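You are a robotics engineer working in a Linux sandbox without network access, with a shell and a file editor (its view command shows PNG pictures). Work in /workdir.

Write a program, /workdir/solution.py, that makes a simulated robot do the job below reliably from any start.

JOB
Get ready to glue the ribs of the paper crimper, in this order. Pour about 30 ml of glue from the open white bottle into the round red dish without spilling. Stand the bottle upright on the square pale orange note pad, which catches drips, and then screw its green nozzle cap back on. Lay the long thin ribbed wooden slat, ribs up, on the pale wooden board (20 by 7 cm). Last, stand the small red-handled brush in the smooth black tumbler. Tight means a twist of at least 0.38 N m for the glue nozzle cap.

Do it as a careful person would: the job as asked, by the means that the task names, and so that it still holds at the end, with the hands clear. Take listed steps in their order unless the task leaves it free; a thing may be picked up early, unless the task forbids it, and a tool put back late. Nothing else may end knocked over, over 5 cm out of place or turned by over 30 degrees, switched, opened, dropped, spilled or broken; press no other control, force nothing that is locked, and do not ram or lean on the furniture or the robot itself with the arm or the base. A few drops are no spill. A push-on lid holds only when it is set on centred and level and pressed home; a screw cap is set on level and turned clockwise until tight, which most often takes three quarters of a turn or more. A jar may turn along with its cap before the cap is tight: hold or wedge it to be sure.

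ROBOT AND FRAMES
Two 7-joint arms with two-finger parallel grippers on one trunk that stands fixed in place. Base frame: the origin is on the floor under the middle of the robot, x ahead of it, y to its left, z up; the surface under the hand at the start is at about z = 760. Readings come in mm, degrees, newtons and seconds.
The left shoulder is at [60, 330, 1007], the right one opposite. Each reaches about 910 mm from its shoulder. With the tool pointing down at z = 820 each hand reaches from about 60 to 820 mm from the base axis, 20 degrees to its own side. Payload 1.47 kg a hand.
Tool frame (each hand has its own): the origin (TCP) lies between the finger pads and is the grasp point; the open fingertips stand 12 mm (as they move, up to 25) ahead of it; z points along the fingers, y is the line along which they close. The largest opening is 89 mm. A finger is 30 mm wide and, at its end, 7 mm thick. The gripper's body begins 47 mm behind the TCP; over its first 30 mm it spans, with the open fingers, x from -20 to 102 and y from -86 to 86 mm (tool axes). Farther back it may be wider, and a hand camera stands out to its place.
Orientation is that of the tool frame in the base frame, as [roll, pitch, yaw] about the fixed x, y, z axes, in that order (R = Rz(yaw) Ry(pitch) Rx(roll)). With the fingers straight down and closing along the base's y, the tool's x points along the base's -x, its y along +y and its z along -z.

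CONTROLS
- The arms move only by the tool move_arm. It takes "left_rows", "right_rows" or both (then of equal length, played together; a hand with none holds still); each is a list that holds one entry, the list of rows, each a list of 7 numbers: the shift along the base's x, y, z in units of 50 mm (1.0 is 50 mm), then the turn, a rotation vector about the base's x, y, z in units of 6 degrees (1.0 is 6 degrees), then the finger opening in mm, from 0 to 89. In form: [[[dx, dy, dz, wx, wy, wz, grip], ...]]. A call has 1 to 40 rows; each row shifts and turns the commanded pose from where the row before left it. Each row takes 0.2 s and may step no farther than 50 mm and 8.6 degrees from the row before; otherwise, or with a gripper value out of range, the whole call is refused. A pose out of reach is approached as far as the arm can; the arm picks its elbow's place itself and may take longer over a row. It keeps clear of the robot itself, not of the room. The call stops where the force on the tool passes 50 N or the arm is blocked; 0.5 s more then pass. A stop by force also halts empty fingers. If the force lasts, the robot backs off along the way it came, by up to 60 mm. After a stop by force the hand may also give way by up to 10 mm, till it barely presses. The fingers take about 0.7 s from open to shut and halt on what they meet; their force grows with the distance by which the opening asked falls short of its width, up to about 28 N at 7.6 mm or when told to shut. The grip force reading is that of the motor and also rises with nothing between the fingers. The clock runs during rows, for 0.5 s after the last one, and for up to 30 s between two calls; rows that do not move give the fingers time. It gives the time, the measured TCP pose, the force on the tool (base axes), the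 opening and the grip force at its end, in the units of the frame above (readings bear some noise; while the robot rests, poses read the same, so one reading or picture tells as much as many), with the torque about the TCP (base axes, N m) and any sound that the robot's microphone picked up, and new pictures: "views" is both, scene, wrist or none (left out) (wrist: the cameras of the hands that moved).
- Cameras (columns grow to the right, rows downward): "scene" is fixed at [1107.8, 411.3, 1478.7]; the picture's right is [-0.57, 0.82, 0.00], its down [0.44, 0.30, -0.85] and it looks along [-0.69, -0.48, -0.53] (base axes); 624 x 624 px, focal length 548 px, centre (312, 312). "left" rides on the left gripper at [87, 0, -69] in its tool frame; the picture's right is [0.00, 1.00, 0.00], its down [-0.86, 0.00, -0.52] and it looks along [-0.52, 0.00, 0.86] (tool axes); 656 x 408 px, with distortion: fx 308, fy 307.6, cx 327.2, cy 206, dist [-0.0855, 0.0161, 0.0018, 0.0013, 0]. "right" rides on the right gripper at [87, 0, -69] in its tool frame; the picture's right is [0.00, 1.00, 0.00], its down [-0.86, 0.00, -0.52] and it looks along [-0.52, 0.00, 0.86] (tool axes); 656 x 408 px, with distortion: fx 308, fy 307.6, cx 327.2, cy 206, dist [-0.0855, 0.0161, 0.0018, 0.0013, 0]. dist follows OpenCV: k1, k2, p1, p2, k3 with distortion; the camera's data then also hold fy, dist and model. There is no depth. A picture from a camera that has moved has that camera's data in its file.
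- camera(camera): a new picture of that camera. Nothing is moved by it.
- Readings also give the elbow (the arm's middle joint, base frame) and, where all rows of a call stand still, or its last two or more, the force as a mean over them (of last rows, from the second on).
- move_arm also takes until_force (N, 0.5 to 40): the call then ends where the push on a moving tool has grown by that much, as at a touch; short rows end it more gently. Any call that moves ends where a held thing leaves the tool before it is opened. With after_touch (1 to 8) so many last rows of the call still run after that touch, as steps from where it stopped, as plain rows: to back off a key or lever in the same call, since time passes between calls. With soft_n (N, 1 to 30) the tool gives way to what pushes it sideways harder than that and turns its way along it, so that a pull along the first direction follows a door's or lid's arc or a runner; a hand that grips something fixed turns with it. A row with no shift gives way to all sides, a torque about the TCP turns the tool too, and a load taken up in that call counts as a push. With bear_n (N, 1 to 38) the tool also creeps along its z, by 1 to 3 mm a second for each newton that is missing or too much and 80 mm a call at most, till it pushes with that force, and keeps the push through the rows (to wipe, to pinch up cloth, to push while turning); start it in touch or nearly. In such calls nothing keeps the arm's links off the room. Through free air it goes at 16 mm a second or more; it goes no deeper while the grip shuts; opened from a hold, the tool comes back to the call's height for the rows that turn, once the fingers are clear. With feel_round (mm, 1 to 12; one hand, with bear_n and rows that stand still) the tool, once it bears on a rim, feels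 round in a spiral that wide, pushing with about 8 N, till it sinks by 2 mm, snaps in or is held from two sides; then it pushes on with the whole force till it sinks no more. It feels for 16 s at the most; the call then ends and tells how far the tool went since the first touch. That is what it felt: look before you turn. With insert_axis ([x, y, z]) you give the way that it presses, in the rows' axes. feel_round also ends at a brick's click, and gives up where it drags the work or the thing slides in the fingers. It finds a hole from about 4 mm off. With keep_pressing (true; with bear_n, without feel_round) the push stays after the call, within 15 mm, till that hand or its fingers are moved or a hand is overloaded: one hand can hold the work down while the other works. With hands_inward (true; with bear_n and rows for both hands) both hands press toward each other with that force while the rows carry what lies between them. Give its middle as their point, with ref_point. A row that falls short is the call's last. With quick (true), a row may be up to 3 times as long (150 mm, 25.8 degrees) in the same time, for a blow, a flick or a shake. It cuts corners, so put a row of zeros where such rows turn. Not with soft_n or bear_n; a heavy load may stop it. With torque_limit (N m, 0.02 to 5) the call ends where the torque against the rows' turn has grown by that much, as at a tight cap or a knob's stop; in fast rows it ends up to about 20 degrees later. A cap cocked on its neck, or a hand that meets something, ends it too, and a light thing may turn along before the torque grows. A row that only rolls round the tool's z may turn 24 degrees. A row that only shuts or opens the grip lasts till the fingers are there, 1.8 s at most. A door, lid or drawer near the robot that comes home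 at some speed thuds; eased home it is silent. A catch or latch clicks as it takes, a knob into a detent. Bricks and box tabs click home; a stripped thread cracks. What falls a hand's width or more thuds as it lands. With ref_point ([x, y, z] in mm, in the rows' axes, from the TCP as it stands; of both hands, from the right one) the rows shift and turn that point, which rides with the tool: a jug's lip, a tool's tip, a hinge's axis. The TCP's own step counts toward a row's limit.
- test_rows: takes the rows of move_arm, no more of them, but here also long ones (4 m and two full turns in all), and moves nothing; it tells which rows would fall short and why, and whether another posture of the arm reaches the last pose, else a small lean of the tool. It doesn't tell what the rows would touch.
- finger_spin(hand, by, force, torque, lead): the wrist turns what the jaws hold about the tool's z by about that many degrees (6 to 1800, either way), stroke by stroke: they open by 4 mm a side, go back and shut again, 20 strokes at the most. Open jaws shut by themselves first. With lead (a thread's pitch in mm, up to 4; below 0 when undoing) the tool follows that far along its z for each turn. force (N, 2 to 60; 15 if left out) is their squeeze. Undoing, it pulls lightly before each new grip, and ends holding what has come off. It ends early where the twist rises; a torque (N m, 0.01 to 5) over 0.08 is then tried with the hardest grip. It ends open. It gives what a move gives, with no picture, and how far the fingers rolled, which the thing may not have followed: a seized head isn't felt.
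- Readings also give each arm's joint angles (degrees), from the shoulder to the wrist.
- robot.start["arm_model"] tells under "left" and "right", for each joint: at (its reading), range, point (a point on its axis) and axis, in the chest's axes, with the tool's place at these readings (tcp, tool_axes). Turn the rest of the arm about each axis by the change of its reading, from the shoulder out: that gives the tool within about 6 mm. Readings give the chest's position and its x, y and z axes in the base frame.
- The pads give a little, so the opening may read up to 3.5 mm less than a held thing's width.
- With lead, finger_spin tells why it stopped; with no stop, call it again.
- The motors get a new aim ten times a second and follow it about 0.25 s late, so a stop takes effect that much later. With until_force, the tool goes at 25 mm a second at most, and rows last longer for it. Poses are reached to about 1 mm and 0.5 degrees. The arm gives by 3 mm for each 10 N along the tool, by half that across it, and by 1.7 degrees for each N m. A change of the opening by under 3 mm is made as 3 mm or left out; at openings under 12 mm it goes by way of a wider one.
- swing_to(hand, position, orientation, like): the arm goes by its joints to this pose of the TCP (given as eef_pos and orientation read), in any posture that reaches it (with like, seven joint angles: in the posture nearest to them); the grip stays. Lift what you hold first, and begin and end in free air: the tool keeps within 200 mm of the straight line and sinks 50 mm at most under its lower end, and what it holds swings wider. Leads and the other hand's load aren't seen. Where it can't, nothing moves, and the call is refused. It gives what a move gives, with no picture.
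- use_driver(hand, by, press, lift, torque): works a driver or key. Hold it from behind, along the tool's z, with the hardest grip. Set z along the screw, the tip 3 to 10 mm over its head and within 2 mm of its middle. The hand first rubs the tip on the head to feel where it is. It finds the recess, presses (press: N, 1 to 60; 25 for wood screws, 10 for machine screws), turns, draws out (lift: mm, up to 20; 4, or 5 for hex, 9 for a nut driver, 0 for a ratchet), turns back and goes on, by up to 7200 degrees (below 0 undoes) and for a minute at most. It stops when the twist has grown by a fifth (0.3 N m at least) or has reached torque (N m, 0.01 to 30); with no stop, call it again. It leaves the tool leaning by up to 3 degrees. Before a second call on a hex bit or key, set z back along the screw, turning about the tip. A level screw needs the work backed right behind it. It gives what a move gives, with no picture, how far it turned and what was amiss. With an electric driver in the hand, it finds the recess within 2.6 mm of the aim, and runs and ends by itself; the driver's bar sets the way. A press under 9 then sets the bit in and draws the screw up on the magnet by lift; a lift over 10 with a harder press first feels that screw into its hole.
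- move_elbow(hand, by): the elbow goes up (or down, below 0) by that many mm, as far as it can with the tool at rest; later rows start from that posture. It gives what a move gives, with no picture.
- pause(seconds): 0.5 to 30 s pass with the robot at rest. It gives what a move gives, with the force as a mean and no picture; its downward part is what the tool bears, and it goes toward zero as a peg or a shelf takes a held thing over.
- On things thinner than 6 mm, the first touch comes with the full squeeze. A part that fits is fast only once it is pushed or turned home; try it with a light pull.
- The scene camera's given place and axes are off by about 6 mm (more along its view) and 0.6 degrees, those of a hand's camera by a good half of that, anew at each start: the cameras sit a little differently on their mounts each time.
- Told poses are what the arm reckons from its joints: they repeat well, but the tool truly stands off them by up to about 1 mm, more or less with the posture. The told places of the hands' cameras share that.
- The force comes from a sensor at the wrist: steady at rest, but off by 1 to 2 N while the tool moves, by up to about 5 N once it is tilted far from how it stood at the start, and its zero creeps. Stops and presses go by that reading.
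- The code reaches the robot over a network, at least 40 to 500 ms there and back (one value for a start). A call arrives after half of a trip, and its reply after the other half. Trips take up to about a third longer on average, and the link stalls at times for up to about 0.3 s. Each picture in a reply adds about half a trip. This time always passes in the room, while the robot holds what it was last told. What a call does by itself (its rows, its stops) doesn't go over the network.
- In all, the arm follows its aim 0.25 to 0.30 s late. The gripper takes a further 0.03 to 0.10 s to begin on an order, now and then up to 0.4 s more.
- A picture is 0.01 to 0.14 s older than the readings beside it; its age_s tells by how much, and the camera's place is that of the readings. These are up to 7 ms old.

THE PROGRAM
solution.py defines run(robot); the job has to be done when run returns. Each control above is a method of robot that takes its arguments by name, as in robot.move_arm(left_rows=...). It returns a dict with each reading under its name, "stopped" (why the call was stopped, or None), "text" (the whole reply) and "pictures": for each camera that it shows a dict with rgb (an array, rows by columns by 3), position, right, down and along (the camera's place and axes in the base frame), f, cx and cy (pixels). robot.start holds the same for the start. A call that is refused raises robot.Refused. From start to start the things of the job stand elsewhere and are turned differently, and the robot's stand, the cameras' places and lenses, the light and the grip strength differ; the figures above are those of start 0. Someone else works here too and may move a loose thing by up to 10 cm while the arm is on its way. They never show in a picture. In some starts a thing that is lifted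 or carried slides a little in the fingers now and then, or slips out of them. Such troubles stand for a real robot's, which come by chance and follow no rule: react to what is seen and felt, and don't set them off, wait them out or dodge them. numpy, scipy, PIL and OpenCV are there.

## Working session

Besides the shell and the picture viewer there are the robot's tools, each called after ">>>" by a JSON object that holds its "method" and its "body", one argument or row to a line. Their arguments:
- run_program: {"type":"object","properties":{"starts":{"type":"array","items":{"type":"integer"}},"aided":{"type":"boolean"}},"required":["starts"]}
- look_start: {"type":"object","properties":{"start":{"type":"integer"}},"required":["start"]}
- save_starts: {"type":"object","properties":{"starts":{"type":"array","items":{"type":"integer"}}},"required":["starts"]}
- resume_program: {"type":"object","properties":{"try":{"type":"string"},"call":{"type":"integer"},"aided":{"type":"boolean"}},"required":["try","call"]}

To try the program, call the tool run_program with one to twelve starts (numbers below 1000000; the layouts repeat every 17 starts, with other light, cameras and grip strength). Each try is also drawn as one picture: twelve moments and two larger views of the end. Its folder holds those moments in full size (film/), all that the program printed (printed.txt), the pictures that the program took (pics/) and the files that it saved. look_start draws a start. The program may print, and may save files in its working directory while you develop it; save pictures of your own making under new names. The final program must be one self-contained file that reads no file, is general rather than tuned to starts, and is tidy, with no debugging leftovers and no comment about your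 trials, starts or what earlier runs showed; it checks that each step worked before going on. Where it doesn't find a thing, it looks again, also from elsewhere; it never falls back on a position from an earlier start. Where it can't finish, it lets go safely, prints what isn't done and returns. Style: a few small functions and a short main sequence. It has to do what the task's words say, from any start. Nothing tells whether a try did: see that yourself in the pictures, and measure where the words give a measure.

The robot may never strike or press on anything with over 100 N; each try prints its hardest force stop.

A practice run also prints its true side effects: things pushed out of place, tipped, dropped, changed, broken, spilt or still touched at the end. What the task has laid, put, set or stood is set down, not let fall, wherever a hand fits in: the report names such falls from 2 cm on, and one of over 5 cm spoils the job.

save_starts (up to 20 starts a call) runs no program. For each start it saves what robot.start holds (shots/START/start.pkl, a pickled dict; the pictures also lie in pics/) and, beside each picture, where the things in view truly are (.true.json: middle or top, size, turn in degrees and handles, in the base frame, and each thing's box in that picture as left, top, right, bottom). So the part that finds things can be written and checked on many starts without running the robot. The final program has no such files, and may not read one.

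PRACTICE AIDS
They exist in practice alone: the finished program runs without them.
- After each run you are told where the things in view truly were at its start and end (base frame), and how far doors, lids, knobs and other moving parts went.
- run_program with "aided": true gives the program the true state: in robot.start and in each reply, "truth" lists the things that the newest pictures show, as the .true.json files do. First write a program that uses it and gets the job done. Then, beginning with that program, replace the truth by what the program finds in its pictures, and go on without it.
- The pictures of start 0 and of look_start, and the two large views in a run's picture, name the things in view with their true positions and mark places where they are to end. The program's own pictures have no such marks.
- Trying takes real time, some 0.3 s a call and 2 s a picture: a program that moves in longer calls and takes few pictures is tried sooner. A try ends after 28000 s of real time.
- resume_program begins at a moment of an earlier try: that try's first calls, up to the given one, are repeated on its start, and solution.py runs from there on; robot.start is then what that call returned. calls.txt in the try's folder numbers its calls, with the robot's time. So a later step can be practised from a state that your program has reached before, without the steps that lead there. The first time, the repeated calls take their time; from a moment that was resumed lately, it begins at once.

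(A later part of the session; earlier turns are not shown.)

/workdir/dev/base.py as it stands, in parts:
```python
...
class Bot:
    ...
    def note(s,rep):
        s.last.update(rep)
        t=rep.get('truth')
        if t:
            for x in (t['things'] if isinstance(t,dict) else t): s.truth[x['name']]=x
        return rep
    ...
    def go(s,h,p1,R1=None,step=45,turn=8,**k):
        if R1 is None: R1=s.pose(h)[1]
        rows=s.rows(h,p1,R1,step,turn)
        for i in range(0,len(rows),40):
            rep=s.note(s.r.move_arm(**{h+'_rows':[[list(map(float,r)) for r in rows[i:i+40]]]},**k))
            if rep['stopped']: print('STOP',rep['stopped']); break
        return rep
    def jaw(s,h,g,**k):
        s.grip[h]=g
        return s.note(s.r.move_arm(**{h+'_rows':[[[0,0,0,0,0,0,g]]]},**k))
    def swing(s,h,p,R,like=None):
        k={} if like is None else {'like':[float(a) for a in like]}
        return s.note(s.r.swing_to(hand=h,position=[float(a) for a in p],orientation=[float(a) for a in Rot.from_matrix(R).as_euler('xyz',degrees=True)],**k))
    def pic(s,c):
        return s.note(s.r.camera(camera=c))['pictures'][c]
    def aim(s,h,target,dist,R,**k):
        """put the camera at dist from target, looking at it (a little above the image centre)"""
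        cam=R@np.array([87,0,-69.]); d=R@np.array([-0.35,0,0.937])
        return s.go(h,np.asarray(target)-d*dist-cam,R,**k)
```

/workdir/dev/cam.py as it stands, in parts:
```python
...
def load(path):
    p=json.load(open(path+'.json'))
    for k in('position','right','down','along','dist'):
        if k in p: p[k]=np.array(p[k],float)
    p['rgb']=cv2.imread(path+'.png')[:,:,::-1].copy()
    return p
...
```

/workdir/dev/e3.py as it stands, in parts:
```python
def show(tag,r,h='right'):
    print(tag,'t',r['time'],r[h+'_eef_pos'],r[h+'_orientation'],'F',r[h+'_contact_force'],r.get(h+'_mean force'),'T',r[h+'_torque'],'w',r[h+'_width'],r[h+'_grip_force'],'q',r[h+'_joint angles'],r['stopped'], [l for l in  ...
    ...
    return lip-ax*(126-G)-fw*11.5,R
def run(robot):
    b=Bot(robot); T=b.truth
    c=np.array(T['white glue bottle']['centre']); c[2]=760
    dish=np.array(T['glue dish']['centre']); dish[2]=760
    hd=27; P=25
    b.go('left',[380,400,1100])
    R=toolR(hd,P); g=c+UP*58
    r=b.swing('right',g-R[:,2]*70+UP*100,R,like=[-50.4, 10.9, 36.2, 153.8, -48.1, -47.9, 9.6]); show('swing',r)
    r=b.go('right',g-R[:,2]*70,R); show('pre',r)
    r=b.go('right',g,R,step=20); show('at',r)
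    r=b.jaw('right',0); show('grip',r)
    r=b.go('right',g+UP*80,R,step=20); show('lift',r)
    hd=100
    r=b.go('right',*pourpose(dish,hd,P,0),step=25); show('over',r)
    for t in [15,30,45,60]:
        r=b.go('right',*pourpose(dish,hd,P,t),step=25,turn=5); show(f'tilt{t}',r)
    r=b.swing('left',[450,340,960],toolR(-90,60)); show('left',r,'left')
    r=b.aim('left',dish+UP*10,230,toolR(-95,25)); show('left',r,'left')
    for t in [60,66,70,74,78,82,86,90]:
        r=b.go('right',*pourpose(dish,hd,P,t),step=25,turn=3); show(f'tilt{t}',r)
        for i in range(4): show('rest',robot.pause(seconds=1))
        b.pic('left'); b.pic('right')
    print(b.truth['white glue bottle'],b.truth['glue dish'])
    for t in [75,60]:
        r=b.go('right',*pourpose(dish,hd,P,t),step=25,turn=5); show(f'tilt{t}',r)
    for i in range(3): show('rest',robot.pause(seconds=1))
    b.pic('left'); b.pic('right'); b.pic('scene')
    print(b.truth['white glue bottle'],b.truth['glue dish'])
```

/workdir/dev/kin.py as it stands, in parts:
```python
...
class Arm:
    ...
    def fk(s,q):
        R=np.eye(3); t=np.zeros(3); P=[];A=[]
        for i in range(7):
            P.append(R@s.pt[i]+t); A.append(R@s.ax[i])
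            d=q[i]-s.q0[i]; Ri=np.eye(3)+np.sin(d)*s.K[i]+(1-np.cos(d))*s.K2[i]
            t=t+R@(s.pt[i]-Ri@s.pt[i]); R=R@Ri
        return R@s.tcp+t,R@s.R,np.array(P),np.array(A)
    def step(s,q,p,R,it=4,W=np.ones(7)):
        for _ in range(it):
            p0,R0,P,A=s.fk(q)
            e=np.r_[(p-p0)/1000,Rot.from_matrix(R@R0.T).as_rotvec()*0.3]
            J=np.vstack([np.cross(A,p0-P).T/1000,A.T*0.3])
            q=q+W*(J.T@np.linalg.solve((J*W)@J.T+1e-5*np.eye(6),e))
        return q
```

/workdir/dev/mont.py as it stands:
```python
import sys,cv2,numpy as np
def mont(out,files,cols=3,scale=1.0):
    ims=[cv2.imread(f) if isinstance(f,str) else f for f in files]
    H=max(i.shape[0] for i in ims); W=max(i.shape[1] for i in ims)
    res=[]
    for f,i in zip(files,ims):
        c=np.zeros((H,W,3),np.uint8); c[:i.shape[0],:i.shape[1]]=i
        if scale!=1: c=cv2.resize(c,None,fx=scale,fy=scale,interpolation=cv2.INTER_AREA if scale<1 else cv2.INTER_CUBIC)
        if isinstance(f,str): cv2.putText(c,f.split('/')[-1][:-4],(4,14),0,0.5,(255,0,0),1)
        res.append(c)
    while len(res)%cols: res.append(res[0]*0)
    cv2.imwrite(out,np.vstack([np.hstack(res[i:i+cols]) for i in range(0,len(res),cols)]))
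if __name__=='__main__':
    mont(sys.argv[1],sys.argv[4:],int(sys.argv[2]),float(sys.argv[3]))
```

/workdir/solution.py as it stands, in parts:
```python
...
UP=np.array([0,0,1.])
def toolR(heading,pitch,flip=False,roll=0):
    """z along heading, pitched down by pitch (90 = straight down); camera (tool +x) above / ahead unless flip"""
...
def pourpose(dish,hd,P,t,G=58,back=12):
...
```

```bash
cd /workdir; cat > dev/t2.py <<'EOF'
import sys; sys.path.insert(0,'dev'); sys.path.insert(0,'.')
from kin import *
from solution import *
np.set_printoptions(precision=1,suppress=True,linewidth=200)
st=pickle.load(open('shots/12/start.pkl','rb'))
a=Arm(st,'right')
def line(q,p,R):
    pp,Rp,_,_=a.fk(q); w=Rot.from_matrix(R@Rp.T).as_rotvec()
    for u in np.linspace(0,1,21)[1:]: q=a.step(q,pp+(p-pp)*u,Rot.from_rotvec(w*u).as_matrix()@Rp)
    return q
R=toolR(30,25); g=np.array([522,-167,818.])
q=np.radians([-39.5, 29.0, 36.3, 144.9, -29.5, -46.7, -10.2])
for p in [g-R[:,2]*70+UP*100,g-R[:,2]*70,g,g+UP*80]:
    q=line(q,p,R); print(np.degrees(q),a.fk(q)[2][5])
q1=q
for hd in [45,50,55,60]:
  q=q1; print(hd)
  for t in [0,15,30,45,60,70,80,90,100]:
    p,R=pourpose(np.array([411,86,760.]),hd,25,t)
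    q=line(q,p,R)
    p0,R0,P,A=a.fk(q)
    if t in(0,45,80,90,100): print(t,p,p0-p,np.degrees(q),P[3],P[5])
EOF
python3 dev/t2.py
```

```text
[-44.9  -2.6  42.9 169.4 -36.7 -55.7   9.7] [ 252.4 -337.4  983.9]
[-33.   35.9  36.  166.3 -19.2 -71.2 -27.2] [ 231.3 -294.7  890.6]
[-25.6  45.5  35.6 153.3 -14.  -67.9 -29.9] [ 285.3 -259.9  862.6]
[-34.1  24.1  45.  159.  -13.8 -56.6 -17.1] [ 290.5 -274.7  936.4]
45
0 [394.4  69.4 876. ] [-0. -0.  0.] [  8.6  38.6  51.4 149.8  19.9 -68.6 -31.8] [ 259.8 -258.1 1215.7] [188.6 -79.6 921.8]
45 [362.8  37.8 846.5] [ 0. -0.  0.] [  10.4   29.5   57.4  114.6  128.4  -38.9 -126.5] [ 218.4 -256.  1248. ] [ 290.    51.3 1093.8]
80 [353.7  28.7 839.2] [-0. -0. -0.] [  24.3   62.4   56.3   69.7  137.8  -85.1 -147.4] [ 291.  -177.7 1117.1] [ 413.7  146.5 1061. ]
90 [354.4  29.4 842.1] [-0. -0. -0.] [  33.    73.2   55.4   47.6  137.3 -100.5 -153.7] [ 278.9 -136.1 1062.9] [ 448.   170.5 1036.9]
100 [356.6  31.6 845.6] [ -7.5 -17.   10.8] [  33.5   96.1  112.8   42.    87.7 -128.6 -144.3] [ 278.  -127.5  996.2] [ 450.5  176.5 1029.9]
50
0 [395.9  68.  876. ] [-0.  0.  0.] [  3.8  37.5  51.1 151.5  11.3 -64.6 -31.5] [ 261.4 -275.5 1219.5] [204.1 -98.7 921.5]
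45 [367.2  33.7 846.5] [-0.  0. -0.] [ 22.2   3.5  27.  143.8  -5.1  13.2   3.6] [ 110.7 -283.5 1296.7] [ 270.7  -88.5 1052.4]
80 [359.   24.  839.2] [-0. -0.  0.] [ 26.4  21.1  25.6 112.2  -9.5  64.1   6.9] [ 184.1 -243.1 1263.4] [ 360.1   11.2 1097.1]
90 [359.6  24.7 842.1] [-0. -0. -0.] [ 29.1  29.3  24.6 100.  -10.5  78.6   7.9] [ 211.2 -220.9 1239.2] [ 390.6   45.7 1097.5]
100 [361.5  27.  845.6] [-0. -0. -0.] [ 32.4  38.8  23.3  86.  -11.2  93.3   8.4] [ 235.6 -193.9 1205.3] [ 421.3   81.2 1090.8]
55
0 [397.5  66.7 876. ] [-0.  0.  0.] [ -1.2  36.9  50.8 152.4   2.1 -60.4 -30.9] [ 263.2 -293.5 1221.6] [ 221.4 -116.6  921.2]
45 [371.9  30.1 846.5] [ 0.  0. -0.] [-15.4   7.2  62.2 143.4 -13.   13.8   2.6] [ 131.1 -301.3 1294.7] [ 285.3  -99.3 1052.4]
80 [364.6  19.7 839.2] [-0. -0.  0.] [  4.8  28.4  50.2 111.4 -23.5  67.5  11.7] [ 224.9 -275.7 1248.9] [ 372.5    4.3 1096.8]
90 [365.1  20.5 842.1] [-0. -0. -0.] [ 11.9  36.3  46.7  99.2 -24.3  82.3  12.6] [ 250.3 -250.8 1221.9] [ 399.9   41.3 1097.1]
100 [366.9  22.9 845.6] [-0. -0. -0.] [ 19.3  44.9  43.2  85.2 -24.6  97.1  12.7] [ 268.9 -218.6 1187.6] [ 426.8   79.5 1090.2]
60
0 [399.2  65.6 876. ] [-0.  0. -0.] [ -6.4  36.8  50.5 152.4  -7.6 -55.7 -30. ] [ 265.5 -312.1 1221.7] [ 240.6 -133.   920.6]
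45 [376.9  26.9 846.5] [ 0.  0. -0.] [-23.7  10.3  68.8 142.8 -15.5  14.7  -2.5] [ 144.7 -313.5 1292. ] [ 296.1 -106.3 1052.4]
80 [370.5  15.9 839.2] [-0. -0.  0.] [  2.9  29.5  52.2 111.2 -26.3  68.3   8.2] [ 229.8 -279.6 1246.4] [ 375.4    2.9 1097. ]
90 [371.   16.7 842.1] [-0. -0. -0.] [ 10.9  37.   48.3  99.1 -27.3  83.2   9.2] [ 253.3 -252.7 1219.9] [ 399.6   42.1 1097.4]
100 [372.5  19.3 845.6] [-0. -0. -0.] [ 19.1  45.3  44.4  85.2 -27.9  97.9   9.3] [ 269.8 -218.5 1186.5] [ 423.1   82.6 1090.7]
```

```bash
cd /workdir; python3 - <<'EOF'
s=open('dev/e3.py').read()
s=s.replace("hd=27; P=25","hd=30; P=25").replace("hd=100","hd=58").replace("like=[-50.4, 10.9, 36.2, 153.8, -48.1, -47.9, 9.6]","like=[-44.9,-2.6,42.9,169.4,-36.7,-55.7,9.7]")
s=s.replace("r=b.swing('left',[450,340,960],toolR(-90,60))","r=b.swing('left',[400,300,1000],toolR(-95,30))").replace("dish+UP*10,230,toolR(-95,25)","dish+UP*10,240,toolR(-95,30)")
s=s.replace("[60,66,70,74,78,82,86,90]","[60,68,72,76,80,84,88]")
open('dev/e3.py','w').write(s)
EOF
cat dev/base.py dev/e3.py > solution.py
```

```text
(no output)
```

>>> {"method": "run_program", "body": {
  "starts": [12],
  "aided": true
}}

```text
start 12: the program ran to its end; ended at 88 s after 70 calls; force stops 0; side effects: glue bottle tipped; glue bottle is still touched; picture: runs/004_start12/film.png
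truly, at the start (base frame, mm): white glue bottle middle [522.0, -167.0, 823.0], turned -150.0 degrees; glue dish middle [411.0, 86.0, 783.0], turned 173.0 degrees; sticky notes middle [265.0, 144.0, 765.0], turned -94.0 degrees; three-rib crimper slat middle [634.0, -108.0, 762.0], turned -88.0 degrees; scrap board middle [542.0, -325.0, 766.0], turned -77.0 degrees; glue brush middle [334.0, -159.0, 765.0], turned -79.0 degrees; black tumbler middle [566.0, 114.0, 823.0], turned -65.0 degrees; stapler arm middle [535.0, 271.0, 801.0], turned to -0.0 degrees (shut 0.0, open 9.0); glue nozzle cap middle [410.0, -50.0, 783.0], turned 90.0 degrees; eraser middle [640.0, 220.0, 766.0], turned 120.0 degrees; stapler middle [535.0, 270.0, 776.0], turned 98.0 degrees; binder clip handle middle [655.0, 332.0, 779.0], turned to -0.0 degrees (shut 0.0, open 42.0); binder clip handle middle [612.0, 361.0, 779.0], turned to -0.0 degrees (shut 0.0, open 42.0)
truly, at the end (base frame, mm): white glue bottle middle [372.0, 24.0, 841.0], turned -122.0 degrees; glue dish middle [411.0, 86.0, 783.0], turned 173.0 degrees; sticky notes middle [265.0, 144.0, 765.0], turned -94.0 degrees; three-rib crimper slat middle [634.0, -108.0, 762.0], turned -88.0 degrees; scrap board middle [542.0, -325.0, 766.0], turned -77.0 degrees; glue brush middle [334.0, -159.0, 765.0], turned -79.0 degrees; black tumbler middle [566.0, 114.0, 823.0], turned -65.0 degrees; glue nozzle cap middle [410.0, -50.0, 783.0], turned 90.0 degrees; stapler arm middle [535.0, 271.0, 801.0], turned to -0.0 degrees (shut 0.0, open 9.0); stapler middle [535.0, 270.0, 776.0], turned 98.0 degrees; eraser middle [640.0, 220.0, 766.0], turned 120.0 degrees; binder clip handle middle [612.0, 361.0, 779.0], turned to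 -0.0 degrees (shut 0.0, open 42.0); binder clip middle [614.0, 361.0, 767.0], turned 110.0 degrees; glue stick cap middle [430.0, 480.0, 842.0], turned 90.0 degrees; glue stick middle [430.0, 480.0, 804.0], turned 90.0 degrees; binder clip handle middle [655.0, 332.0, 779.0], turned to -0.0 degrees (shut 0.0, open 42.0)
truly, parts that move: stapler arm turns from 0 (shut) to 9 (open) degrees: -0 at the start, -0 to -0 on the way, -0 at the end; binder clip handle turns from 0 (shut) to 42 (open) degrees: -0 at the start, -0 to -0 on the way, -0 at the end; binder clip handle turns from 0 (shut) to 42 (open) degrees: -0 at the start, -0 to -0 on the way, -0 at the end; binder clip handle turns from 0 (shut) to 42 (open) degrees: -0 at the start, -0 to -0 on the way, -0 at the end
9.9, 19.2, 58.1] F [-0.3, -0.6, -1.6] [-0.13, -0.55, -1.74] T [0.06, -0.03, 0.0] w 39.6 27.8 q [7.5, 31.8, 48.9, 106.4, -25.0, 74.0, 9.5] None []
tilt88 t 73.1 [368.2, 18.0, 840.9] [180.0, 22.9, 58.2] F [-0.1, -0.7, -1.8] None T [0.07, 0.0, -0.01] w 39.6 27.0 q [10.4, 34.7, 47.5, 101.8, -25.4, 79.5, 9.9] None []
rest t 74.7 [368.4, 18.0, 840.9] [180.0, 22.9, 58.2] F [0.2, -0.6, -1.7] [-0.02, -0.72, -1.74] T [0.06, 0.04, -0.03] w 39.6 27.7 q [10.4, 34.7, 47.5, 101.8, -25.4, 79.5, 9.9] None []
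rest t 76.2 [368.4, 18.0, 840.9] [180.0, 22.9, 58.2] F [-0.2, -0.6, -1.6] [0.01, -0.76, -1.68] T [0.07, -0.01, -0.01] w 39.6 27.7 q [10.4, 34.7, 47.5, 101.8, -25.4, 79.5, 9.9] None []
rest t 77.8 [368.4, 18.0, 840.9] [180.0, 22.9, 58.2] F [-0.1, -0.8, -1.5] [0.01, -0.79, -1.64] T [0.08, 0.0, -0.02] w 39.6 27.5 q [10.4, 34.7, 47.5, 101.8, -25.4, 79.5, 9.9] None []
rest t 79.4 [368.4, 18.0, 840.9] [180.0, 22.9, 58.2] F [-0.1, -0.8, -1.7] [0.07, -0.76, -1.67] T [0.09, 0.01, -0.02] w 39.6 27.4 q [10.4, 34.7, 47.5, 101.8, -25.4, 79.5, 9.9] None []
{'name': 'white glue bottle', 'centre': [371.0, 22.0, 841.0], 'size': [58.0, 40.0, 126.0], 'yaw': -128.0, 'tilt': 88, 'foot_top_z': [810.0, 873.0]} {'name': 'glue dish', 'centre': [411.0, 86.0, 783.0], 'size': [90.0, 88.0, 46.0], 'yaw': 173.0, 'tilt': 0, 'foot_top_z': [760.0, 806.0]}
tilt75 t 81.0 [368.2, 18.2, 839.4] [-179.9, 10.1, 57.8] F [0.4, -0.6, -1.5] None T [0.09, 0.06, -0.03] w 39.6 27.7 q [1.2, 24.7, 52.0, 116.5, -23.4, 60.4, 8.3] None []
tilt60 t 82.4 [370.5, 20.7, 838.8] [-179.9, -5.2, 58.0] F [-0.3, -0.5, -1.1] None T [0.08, -0.05, 0.0] w 39.6 27.7 q [-9.0, 14.4, 57.4, 131.7, -18.7, 36.7, 3.6] None []
rest t 84.0 [370.6, 20.7, 838.9] [-179.9, -5.2, 58.0] F [-0.1, -0.5, -0.9] [0.02, -0.27, -0.92] T [0.08, -0.03, 0.0] w 39.6 27.4 q [-9.0, 14.4, 57.4, 131.7, -18.7, 36.7, 3.7] None []
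rest t 85.6 [370.6, 20.7, 838.9] [-179.9, -5.2, 58.0] F [0.2, -0.1, -1.0] [0.05, -0.26, -0.92] T [0.02, 0.02, 0.0] w 39.6 27.9 q [-9.0, 14.4, 57.4, 131.7, -18.7, 36.7, 3.7] None []
rest t 87.2 [370.6, 20.7, 838.9] [-179.9, -5.2, 58.0] F [-0.1, -0.3, -0.9] [0.02, -0.26, -0.84] T [0.06, -0.02, 0.0] w 39.6 27.7 q [-9.0, 14.4, 57.4, 131.7, -18.7, 36.7, 3.7] None []
{'name': 'white glue bottle', 'centre': [372.0, 24.0, 841.0], 'size': [58.0, 40.0, 126.0], 'yaw': -122.0, 'tilt': 60, 'foot_top_z': [785.0, 898.0]} {'name': 'glue dish', 'centre': [411.0, 86.0, 783.0], 'size': [90.0, 88.0, 46.0], 'yaw': 173.0, 'tilt': 0, 'foot_top_z': [760.0, 806.0]}
```

```bash
cd /workdir; sed -E 's/ w [0-9.]+ [0-9.]+ q \[[^]]*\]//' runs/004_start12/printed.txt | cut -c1-200; ls runs/004_start12/pics/*.png | xargs -n1 basename | tr '\n' ' '; python3 dev/mont.py my/m.png 3 1 $(ls runs/004_start12/pics/*_right.png | tail -n +2);  python3 dev/mont.py my/m2.png 3 1 $(ls runs/004_start12/pics/*_left.png | tail -n +2)
```

```text
swing t 7.1 [467.3, -198.8, 947.7] [-180.0, -65.1, 30.1] F [2.0, -0.1, 1.9] None T [-0.11, 0.37, 0.14] None []
pre t 8.3 [466.4, -199.0, 846.7] [179.8, -65.0, 30.3] F [2.2, -0.1, 1.7] None T [-0.11, 0.35, 0.15] None []
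at t 9.8 [522.1, -166.8, 818.6] [179.9, -65.0, 30.1] F [2.1, -0.1, 2.2] None T [-0.14, 0.4, 0.15] None []
grip t 11.6 [522.3, -166.7, 818.7] [-180.0, -65.0, 30.0] F [2.1, -0.2, 2.2] [2.12, -0.2, 2.28] T [-0.12, 0.39, 0.15] None []
lift t 13.0 [522.0, -166.8, 898.0] [-180.0, -65.0, 30.0] F [1.9, -0.3, 0.8] None T [-0.11, 0.36, 0.17] None []
over t 15.8 [399.3, 65.7, 875.7] [179.7, -64.8, 58.1] F [2.3, -0.2, 1.0] None T [-0.21, 0.3, 0.28] None []
tilt15 t 17.1 [388.8, 51.6, 881.3] [-179.8, -50.2, 58.0] F [1.4, -0.1, 0.5] None T [-0.14, 0.22, 0.13] None []
tilt30 t 18.5 [380.6, 38.7, 878.1] [-179.6, -34.7, 57.6] F [0.9, 0.2, 0.1] None T [-0.11, 0.15, 0.06] None []
tilt45 t 19.9 [375.9, 28.5, 846.8] [179.8, -20.3, 58.0] F [-0.1, 0.0, -0.6] None T [-0.01, 0.0, 0.0] None []
tilt60 t 21.3 [370.6, 20.9, 839.0] [180.0, -5.1, 58.0] F [0.1, 0.2, -0.8] None T [-0.02, 0.0, 0.0] None []
left t 24.1 [400.0, 299.3, 999.7] [179.9, -60.0, -94.8] F [-0.7, -1.0, -0.6] None T [0.03, -0.02, 0.07] None []
left t 25.6 [422.5, 223.0, 845.4] [179.8, -60.2, -94.9] F [-0.4, -0.7, -0.4] None T [0.02, 0.0, 0.05] None []
tilt60 t 26.4 [370.4, 20.7, 839.5] [-179.8, -4.7, 57.9] F [-0.2, -0.2, -1.0] None T [0.03, -0.04, 0.0] None []
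rest t 28.0 [370.4, 20.7, 839.2] [-179.8, -4.7, 57.9] F [-0.1, -0.1, -0.7] [-0.16, -0.07, -0.97] T [0.02, -0.03, 0.0] None []
rest t 29.6 [370.4, 20.7, 839.2] [-179.8, -4.7, 57.9] F [-0.2, -0.1, -1.0] [-0.13, -0.1, -0.94] T [0.02, -0.05, 0.0] None []
rest t 31.2 [370.4, 20.7, 839.2] [-179.8, -4.7, 57.9] F [-0.1, 0.0, -0.8] [-0.12, -0.13, -0.95] T [0.01, -0.03, -0.01] None []
rest t 32.8 [370.4, 20.7, 839.2] [-179.8, -4.7, 57.9] F [-0.3, -0.2, -1.1] [-0.09, -0.14, -0.97] T [0.04, -0.06, 0.0] None []
tilt68 t 34.5 [369.0, 18.0, 839.1] [179.8, 3.2, 58.1] F [0.0, -0.2, -1.4] None T [0.03, -0.02, 0.01] None []
rest t 36.1 [368.9, 18.2, 838.6] [179.8, 3.2, 58.1] F [-0.2, -0.1, -1.2] [-0.1, -0.13, -1.23] T [0.03, -0.04, 0.0] None []
rest t 37.7 [368.9, 18.2, 838.6] [179.8, 3.2, 58.1] F [0.0, -0.1, -1.3] [-0.11, -0.19, -1.25] T [0.02, -0.01, 0.0] None []
rest t 39.3 [368.9, 18.2, 838.6] [179.8, 3.2, 58.1] F [-0.1, -0.2, -1.3] [-0.08, -0.22, -1.29] T [0.04, -0.02, 0.0] None []
rest t 40.9 [368.9, 18.2, 838.6] [179.8, 3.2, 58.1] F [-0.1, -0.1, -1.3] [-0.08, -0.23, -1.28] T [0.02, -0.03, 0.0] None []
tilt72 t 42.2 [368.5, 18.9, 837.6] [179.8, 6.8, 58.2] F [0.2, 0.0, -1.7] None T [0.02, 0.03, 0.0] None []
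rest t 43.8 [368.0, 18.7, 837.7] [179.9, 6.9, 58.2] F [-0.1, -0.2, -1.4] [-0.01, -0.4, -1.5] T [0.04, -0.01, 0.0] None []
rest t 45.4 [368.0, 18.7, 837.7] [179.9, 6.9, 58.2] F [0.1, -0.3, -1.3] [0.06, -0.39, -1.47] T [0.06, 0.01, -0.01] None []
rest t 47.0 [368.0, 18.7, 837.7] [179.9, 6.9, 58.2] F [0.0, -0.2, -1.4] [0.05, -0.41, -1.42] T [0.04, 0.0, 0.0] None []
rest t 48.6 [368.0, 18.7, 837.7] [179.9, 6.9, 58.2] F [0.1, -0.3, -1.3] [0.03, -0.38, -1.44] T [0.06, 0.01, 0.0] None []
tilt76 t 50.0 [368.5, 17.2, 839.3] [180.0, 11.1, 57.7] F [0.2, -0.6, -1.5] None T [0.09, 0.02, -0.02] None []
rest t 51.5 [368.3, 17.1, 839.1] [180.0, 11.1, 57.7] F [-0.1, -0.5, -1.6] [0.0, -0.43, -1.4] T [0.07, -0.02, 0.0] None []
rest t 53.1 [368.3, 17.1, 839.1] [180.0, 11.1, 57.7] F [0.0, -0.5, -1.6] [0.01, -0.47, -1.46] T [0.07, 0.01, -0.01] None []
rest t 54.7 [368.3, 17.1, 839.1] [180.0, 11.1, 57.7] F [-0.1, -0.4, -1.5] [-0.04, -0.51, -1.47] T [0.07, -0.01, 0.0] None []
rest t 56.3 [368.3, 17.1, 839.1] [180.0, 11.1, 57.7] F [-0.1, -0.5, -1.5] [-0.06, -0.57, -1.47] T [0.07, -0.02, 0.0] None []
tilt80 t 57.7 [366.9, 17.7, 839.6] [180.0, 14.8, 58.1] F [-0.3, -0.6, -1.6] None T [0.09, -0.04, 0.0] None []
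rest t 59.3 [367.3, 17.3, 839.5] [180.0, 14.8, 58.1] F [-0.1, -0.5, -1.8] [-0.03, -0.59, -1.65] T [0.06, -0.01, -0.01] None []
rest t 60.9 [367.3, 17.3, 839.4] [180.0, 14.8, 58.1] F [-0.1, -0.3, -1.7] [-0.05, -0.55, -1.66] T [0.03, -0.01, 0.0] None []
rest t 62.5 [367.3, 17.3, 839.4] [180.0, 14.8, 58.1] F [0.0, -0.6, -1.6] [-0.08, -0.54, -1.68] T [0.08, 0.0, -0.01] None []
rest t 64.1 [367.3, 17.3, 839.4] [180.0, 14.8, 58.1] F [0.1, -0.5, -1.6] [-0.07, -0.52, -1.68] T [0.06, 0.01, -0.01] None []
tilt84 t 65.4 [368.7, 16.8, 839.9] [-179.9, 19.3, 58.1] F [0.3, -1.1, -1.5] None T [0.13, 0.05, -0.03] None []
rest t 67.0 [368.6, 17.1, 840.4] [-179.9, 19.2, 58.1] F [-0.1, -0.5, -1.8] [-0.13, -0.59, -1.8] T [0.04, -0.01, -0.01] None []
rest t 68.6 [368.6, 17.1, 840.4] [-179.9, 19.2, 58.1] F [0.0, -0.6, -1.6] [-0.16, -0.6, -1.8] T [0.06, 0.0, -0.01] None []
rest t 70.2 [368.6, 17.1, 840.4] [-179.9, 19.2, 58.1] F [0.0, -0.4, -1.6] [-0.16, -0.58, -1.78] T [0.05, 0.0, -0.01] None []
rest t 71.7 [368.6, 17.1, 840.4] [-179.9, 19.2, 58.1] F [-0.3, -0.6, -1.6] [-0.13, -0.55, -1.74] T [0.06, -0.03, 0.0] None []
tilt88 t 73.1 [368.2, 18.0, 840.9] [180.0, 22.9, 58.2] F [-0.1, -0.7, -1.8] None T [0.07, 0.0, -0.01] None []
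rest t 74.7 [368.4, 18.0, 840.9] [180.0, 22.9, 58.2] F [0.2, -0.6, -1.7] [-0.02, -0.72, -1.74] T [0.06, 0.04, -0.03] None []
rest t 76.2 [368.4, 18.0, 840.9] [180.0, 22.9, 58.2] F [-0.2, -0.6, -1.6] [0.01, -0.76, -1.68] T [0.07, -0.01, -0.01] None []
rest t 77.8 [368.4, 18.0, 840.9] [180.0, 22.9, 58.2] F [-0.1, -0.8, -1.5] [0.01, -0.79, -1.64] T [0.08, 0.0, -0.02] None []
rest t 79.4 [368.4, 18.0, 840.9] [180.0, 22.9, 58.2] F [-0.1, -0.8, -1.7] [0.07, -0.76, -1.67] T [0.09, 0.01, -0.02] None []
{'name': 'white glue bottle', 'centre': [371.0, 22.0, 841.0], 'size': [58.0, 40.0, 126.0], 'yaw': -128.0, 'tilt': 88, 'foot_top_z': [810.0, 873.0]} {'name': 'glue dish', 'centre': [411.0, 86.0, 783.0]
tilt75 t 81.0 [368.2, 18.2, 839.4] [-179.9, 10.1, 57.8] F [0.4, -0.6, -1.5] None T [0.09, 0.06, -0.03] None []
tilt60 t 82.4 [370.5, 20.7, 838.8] [-179.9, -5.2, 58.0] F [-0.3, -0.5, -1.1] None T [0.08, -0.05, 0.0] None []
rest t 84.0 [370.6, 20.7, 838.9] [-179.9, -5.2, 58.0] F [-0.1, -0.5, -0.9] [0.02, -0.27, -0.92] T [0.08, -0.03, 0.0] None []
rest t 85.6 [370.6, 20.7, 838.9] [-179.9, -5.2, 58.0] F [0.2, -0.1, -1.0] [0.05, -0.26, -0.92] T [0.02, 0.02, 0.0] None []
rest t 87.2 [370.6, 20.7, 838.9] [-179.9, -5.2, 58.0] F [-0.1, -0.3, -0.9] [0.02, -0.26, -0.84] T [0.06, -0.02, 0.0] None []
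{'name': 'white glue bottle', 'centre': [372.0, 24.0, 841.0], 'size': [58.0, 40.0, 126.0], 'yaw': -122.0, 'tilt': 60, 'foot_top_z': [785.0, 898.0]} {'name': 'glue dish', 'centre': [411.0, 86.0, 783.0]
000_left.png 000_right.png 000_scene.png 024_left.png 025_right.png 032_left.png 033_right.png 041_left.png 042_right.png 049_left.png 050_right.png 057_left.png 058_right.png 066_left.png 067_right.png 074_left.png 075_right.png 082_left.png 083_right.png 085_scene.png 
```

View /workdir/my/m.png

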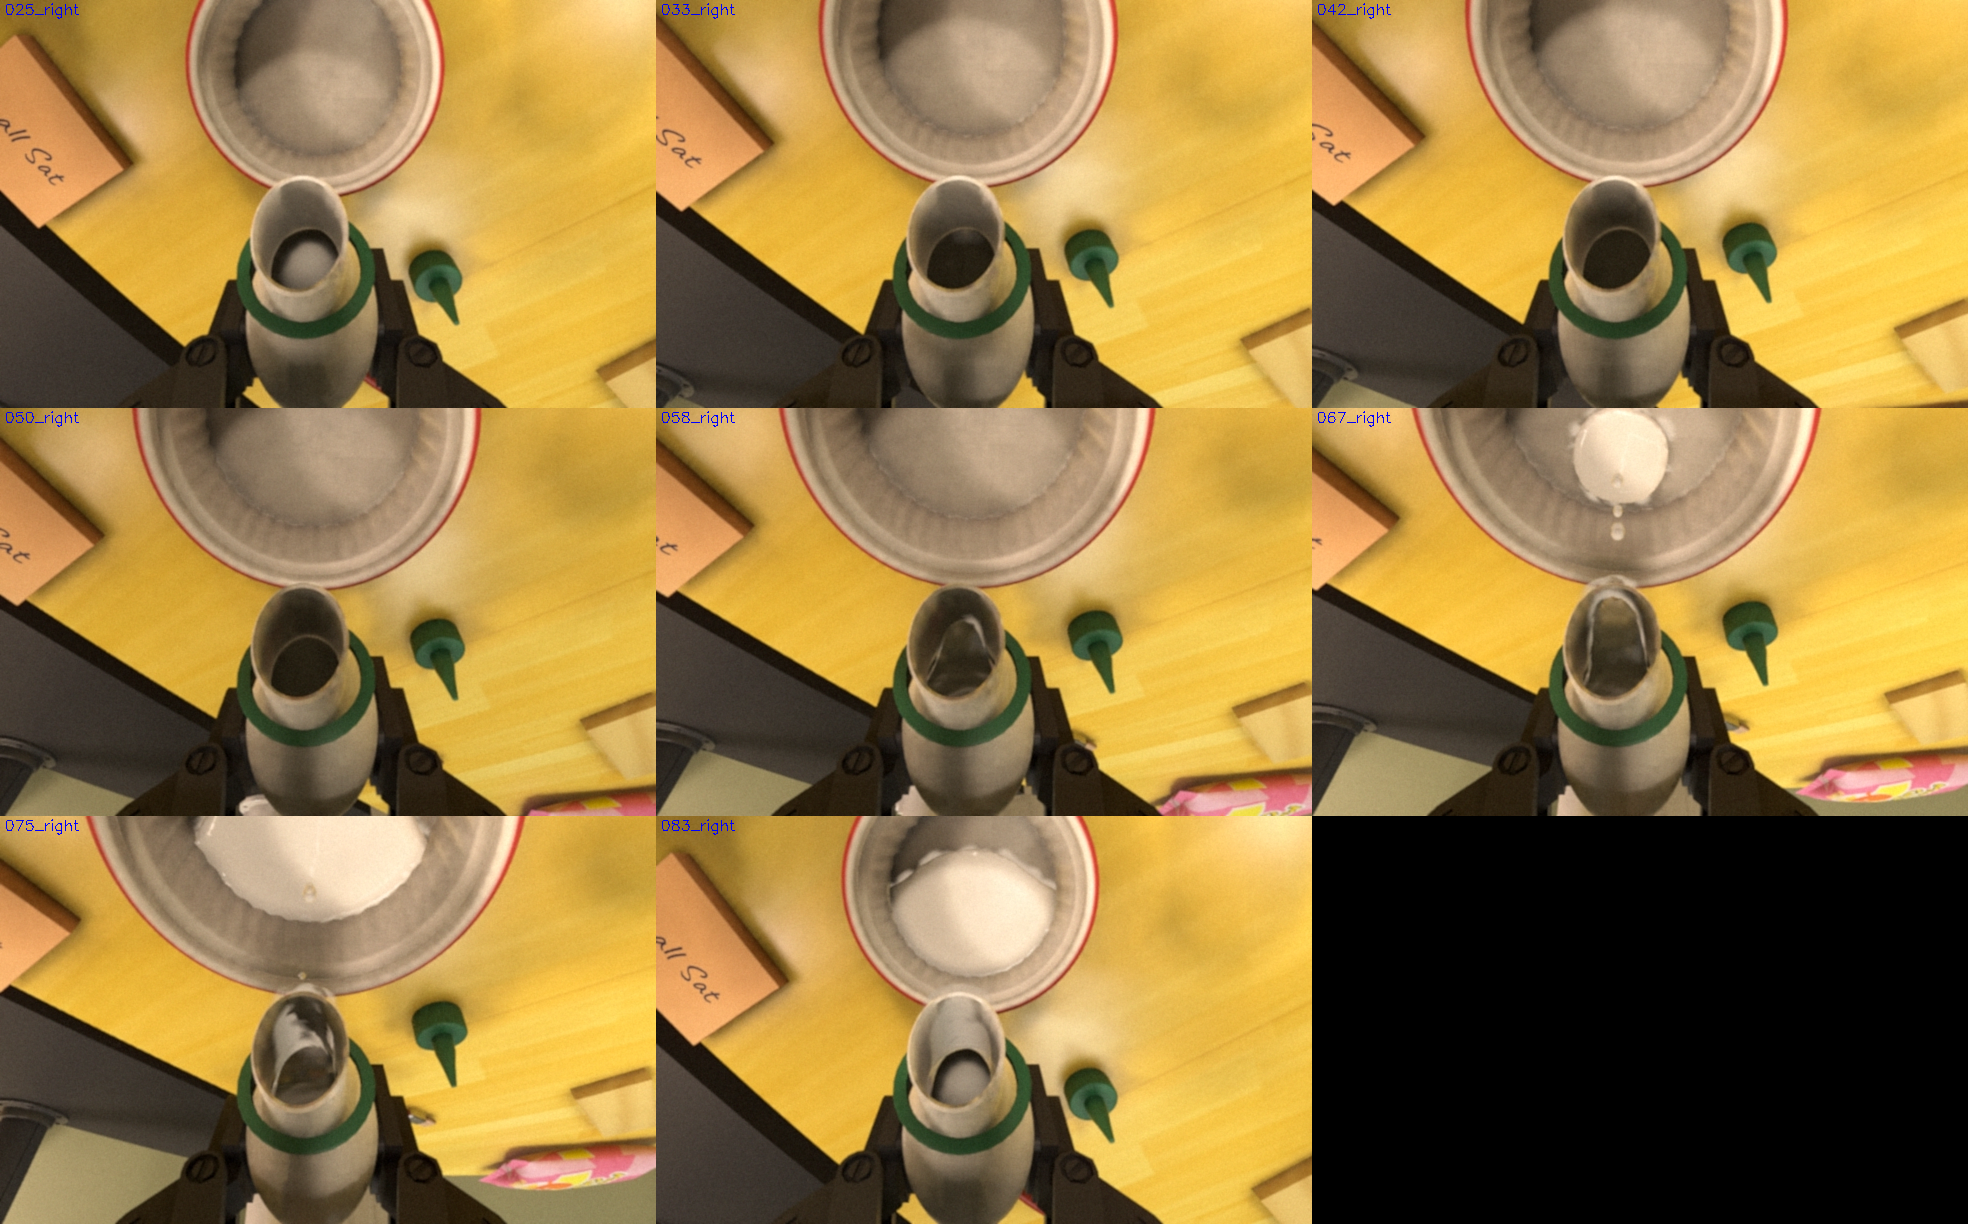

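View /workdir/my/m2.png

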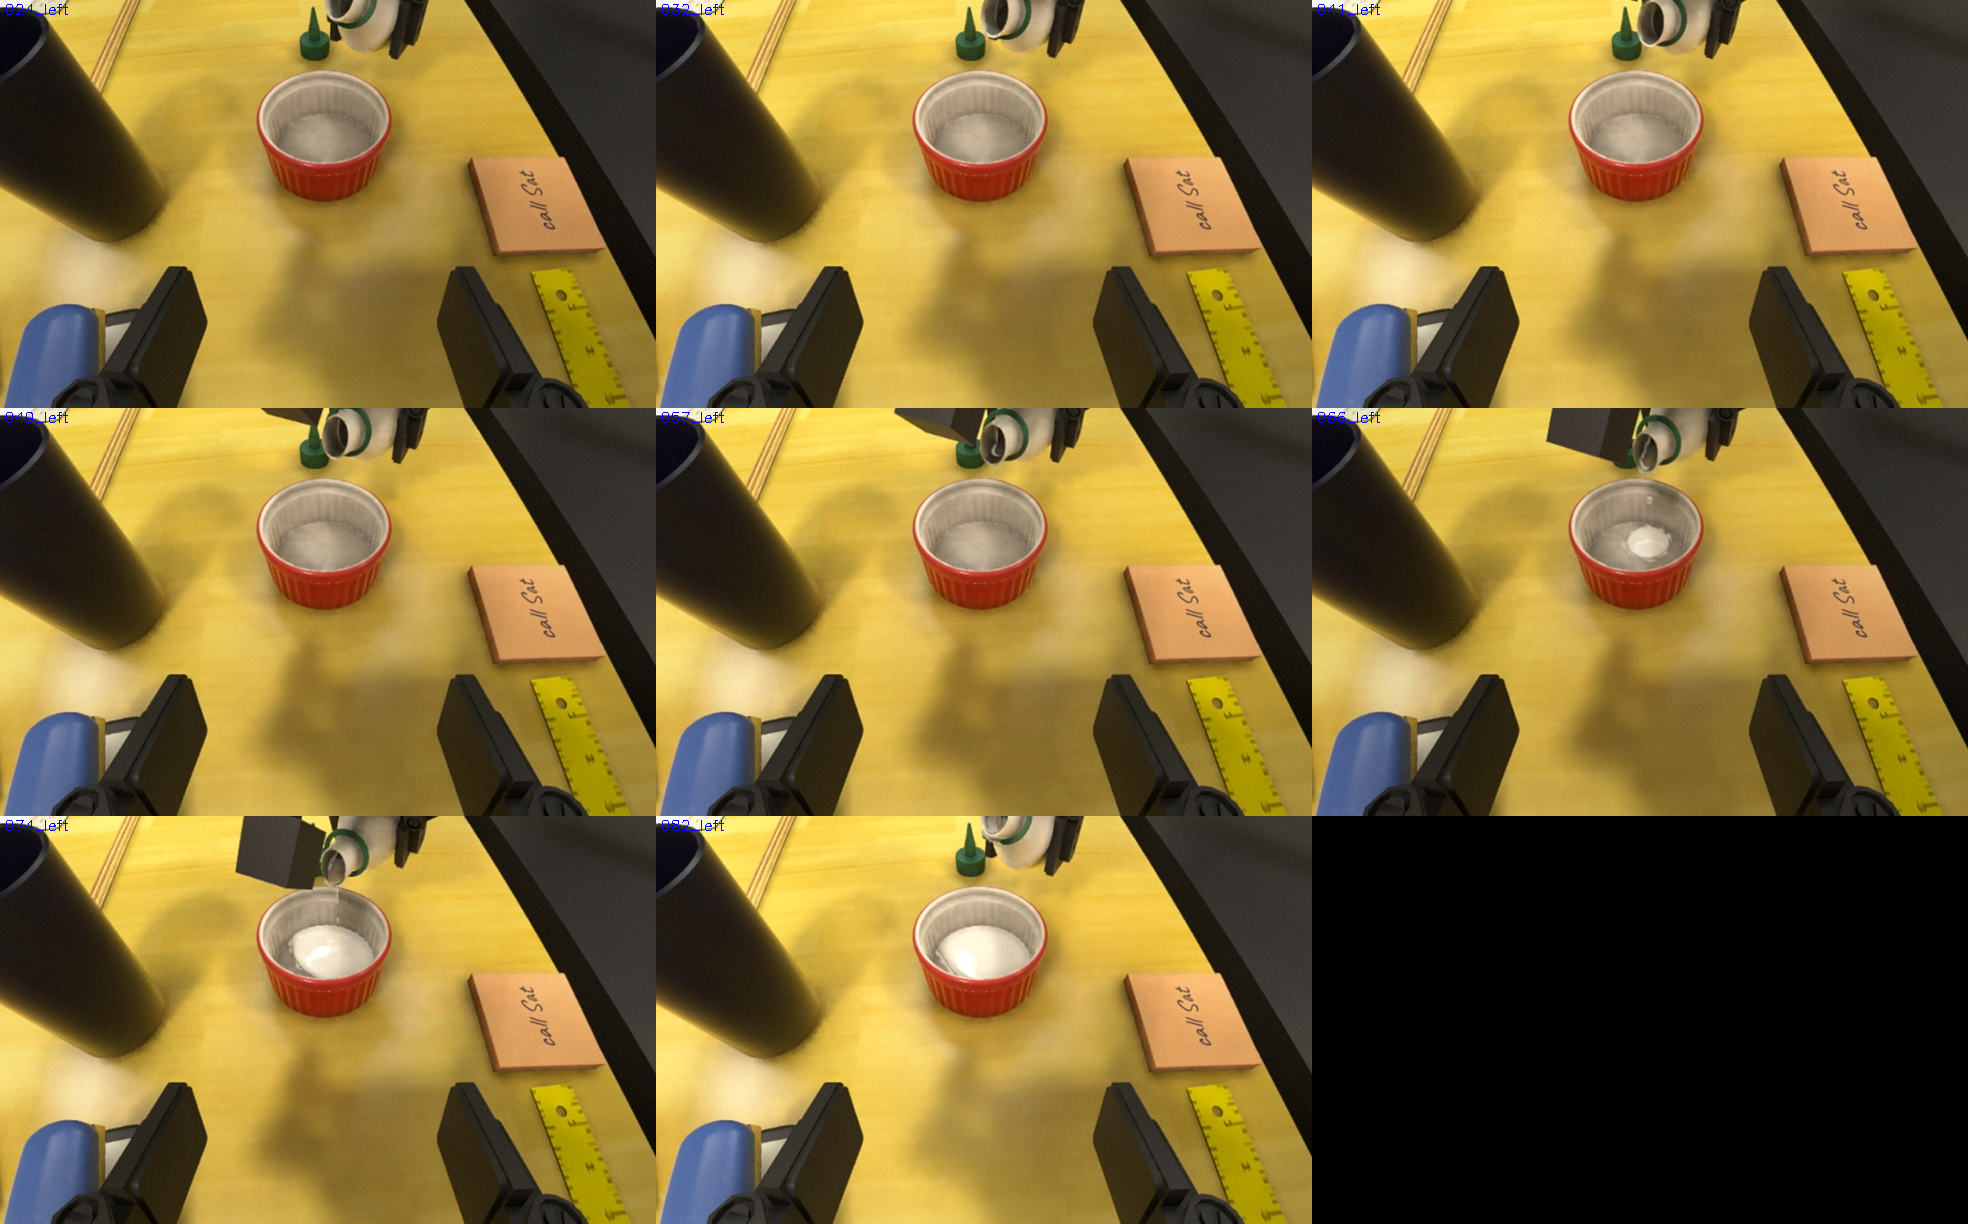

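```bash
cd /workdir; head -8 runs/004_start12/calls.txt; python3 - <<'EOF'
s=open('dev/e3.py').read()
s=s[:s.index('def run(robot)')]+'''
def weigh(b,robot,g,R):
    W=[]
    for i in range(2):
        b.jaw('right',55); f0=robot.pause(seconds=3)['right_mean force'][2]
        b.jaw('right',0); b.go('right',g+UP*6,R,step=6); f1=robot.pause(seconds=3)['right_mean force'][2]
        b.go('right',g,R,step=6); W+=[f0,f1]
    b.jaw('right',55); W.append(robot.pause(seconds=3)['right_mean force'][2]); b.jaw('right',0)
    print('WEIGH',W,(W[0]+2*W[2]+W[4])/4-(W[1]+W[3])/2,b.truth['white glue bottle'])
def run(robot):
    b=Bot(robot); T=b.truth
    c=np.array([522,-167,760.]); dish=np.array([411,86,760.])
    P=25; R=toolR(30,P); g=c+UP*58; hd=58
    b.grip['right']=0
    weigh(b,robot,g,R)
    first=True
    for tilt,n in [(90,6),(93,6),(96,6)]:
        b.go('right',g+UP*80,R,step=20)
        b.go('right',*pourpose(dish,hd,P,0,back=5),step=35)
        for t in [30,45,60]: r=b.go('right',*pourpose(dish,hd,P,t,back=5),step=25,turn=6)
        if first:
            r=b.swing('left',[400,300,1000],toolR(-95,30)); r=b.aim('left',dish+UP*10,240,toolR(-95,30)); first=False
            b.pic('left'); b.pic('right')
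        b.go('right',*pourpose(dish,hd,P,78,back=5),step=25,turn=5)
        r=b.go('right',*pourpose(dish,hd,P,tilt,back=5),step=25,turn=3); show(f'tilt{tilt}',r)
        for i in range(n):
            r=b.note(robot.pause(seconds=1)); show('rest',r); b.pic('right')
        for t in [75,60]: r=b.go('right',*pourpose(dish,hd,P,t,back=5),step=25,turn=5); show(f'tilt{t}',r)
        b.pic('right'); robot.pause(seconds=4); b.pic('right'); robot.pause(seconds=10); b.pic('right'); b.pic('left')
        for t in [45,30,0]: r=b.go('right',*pourpose(dish,hd,P,t,back=5),step=25,turn=6)
        b.go('right',g+UP*80,R,step=35); b.go('right',g,R,step=20)
        weigh(b,robot,g,R)
        b.pic('left')
'''
open('dev/e4.py','w').write(s)
EOF
cat dev/base.py dev/e4.py > solution.py
```

```text
1 3.0 s move_arm
2 7.1 s swing_to
3 8.3 s move_arm
4 9.8 s move_arm
5 11.6 s move_arm
6 13.0 s move_arm
7 15.8 s move_arm
8 17.1 s move_arm
```

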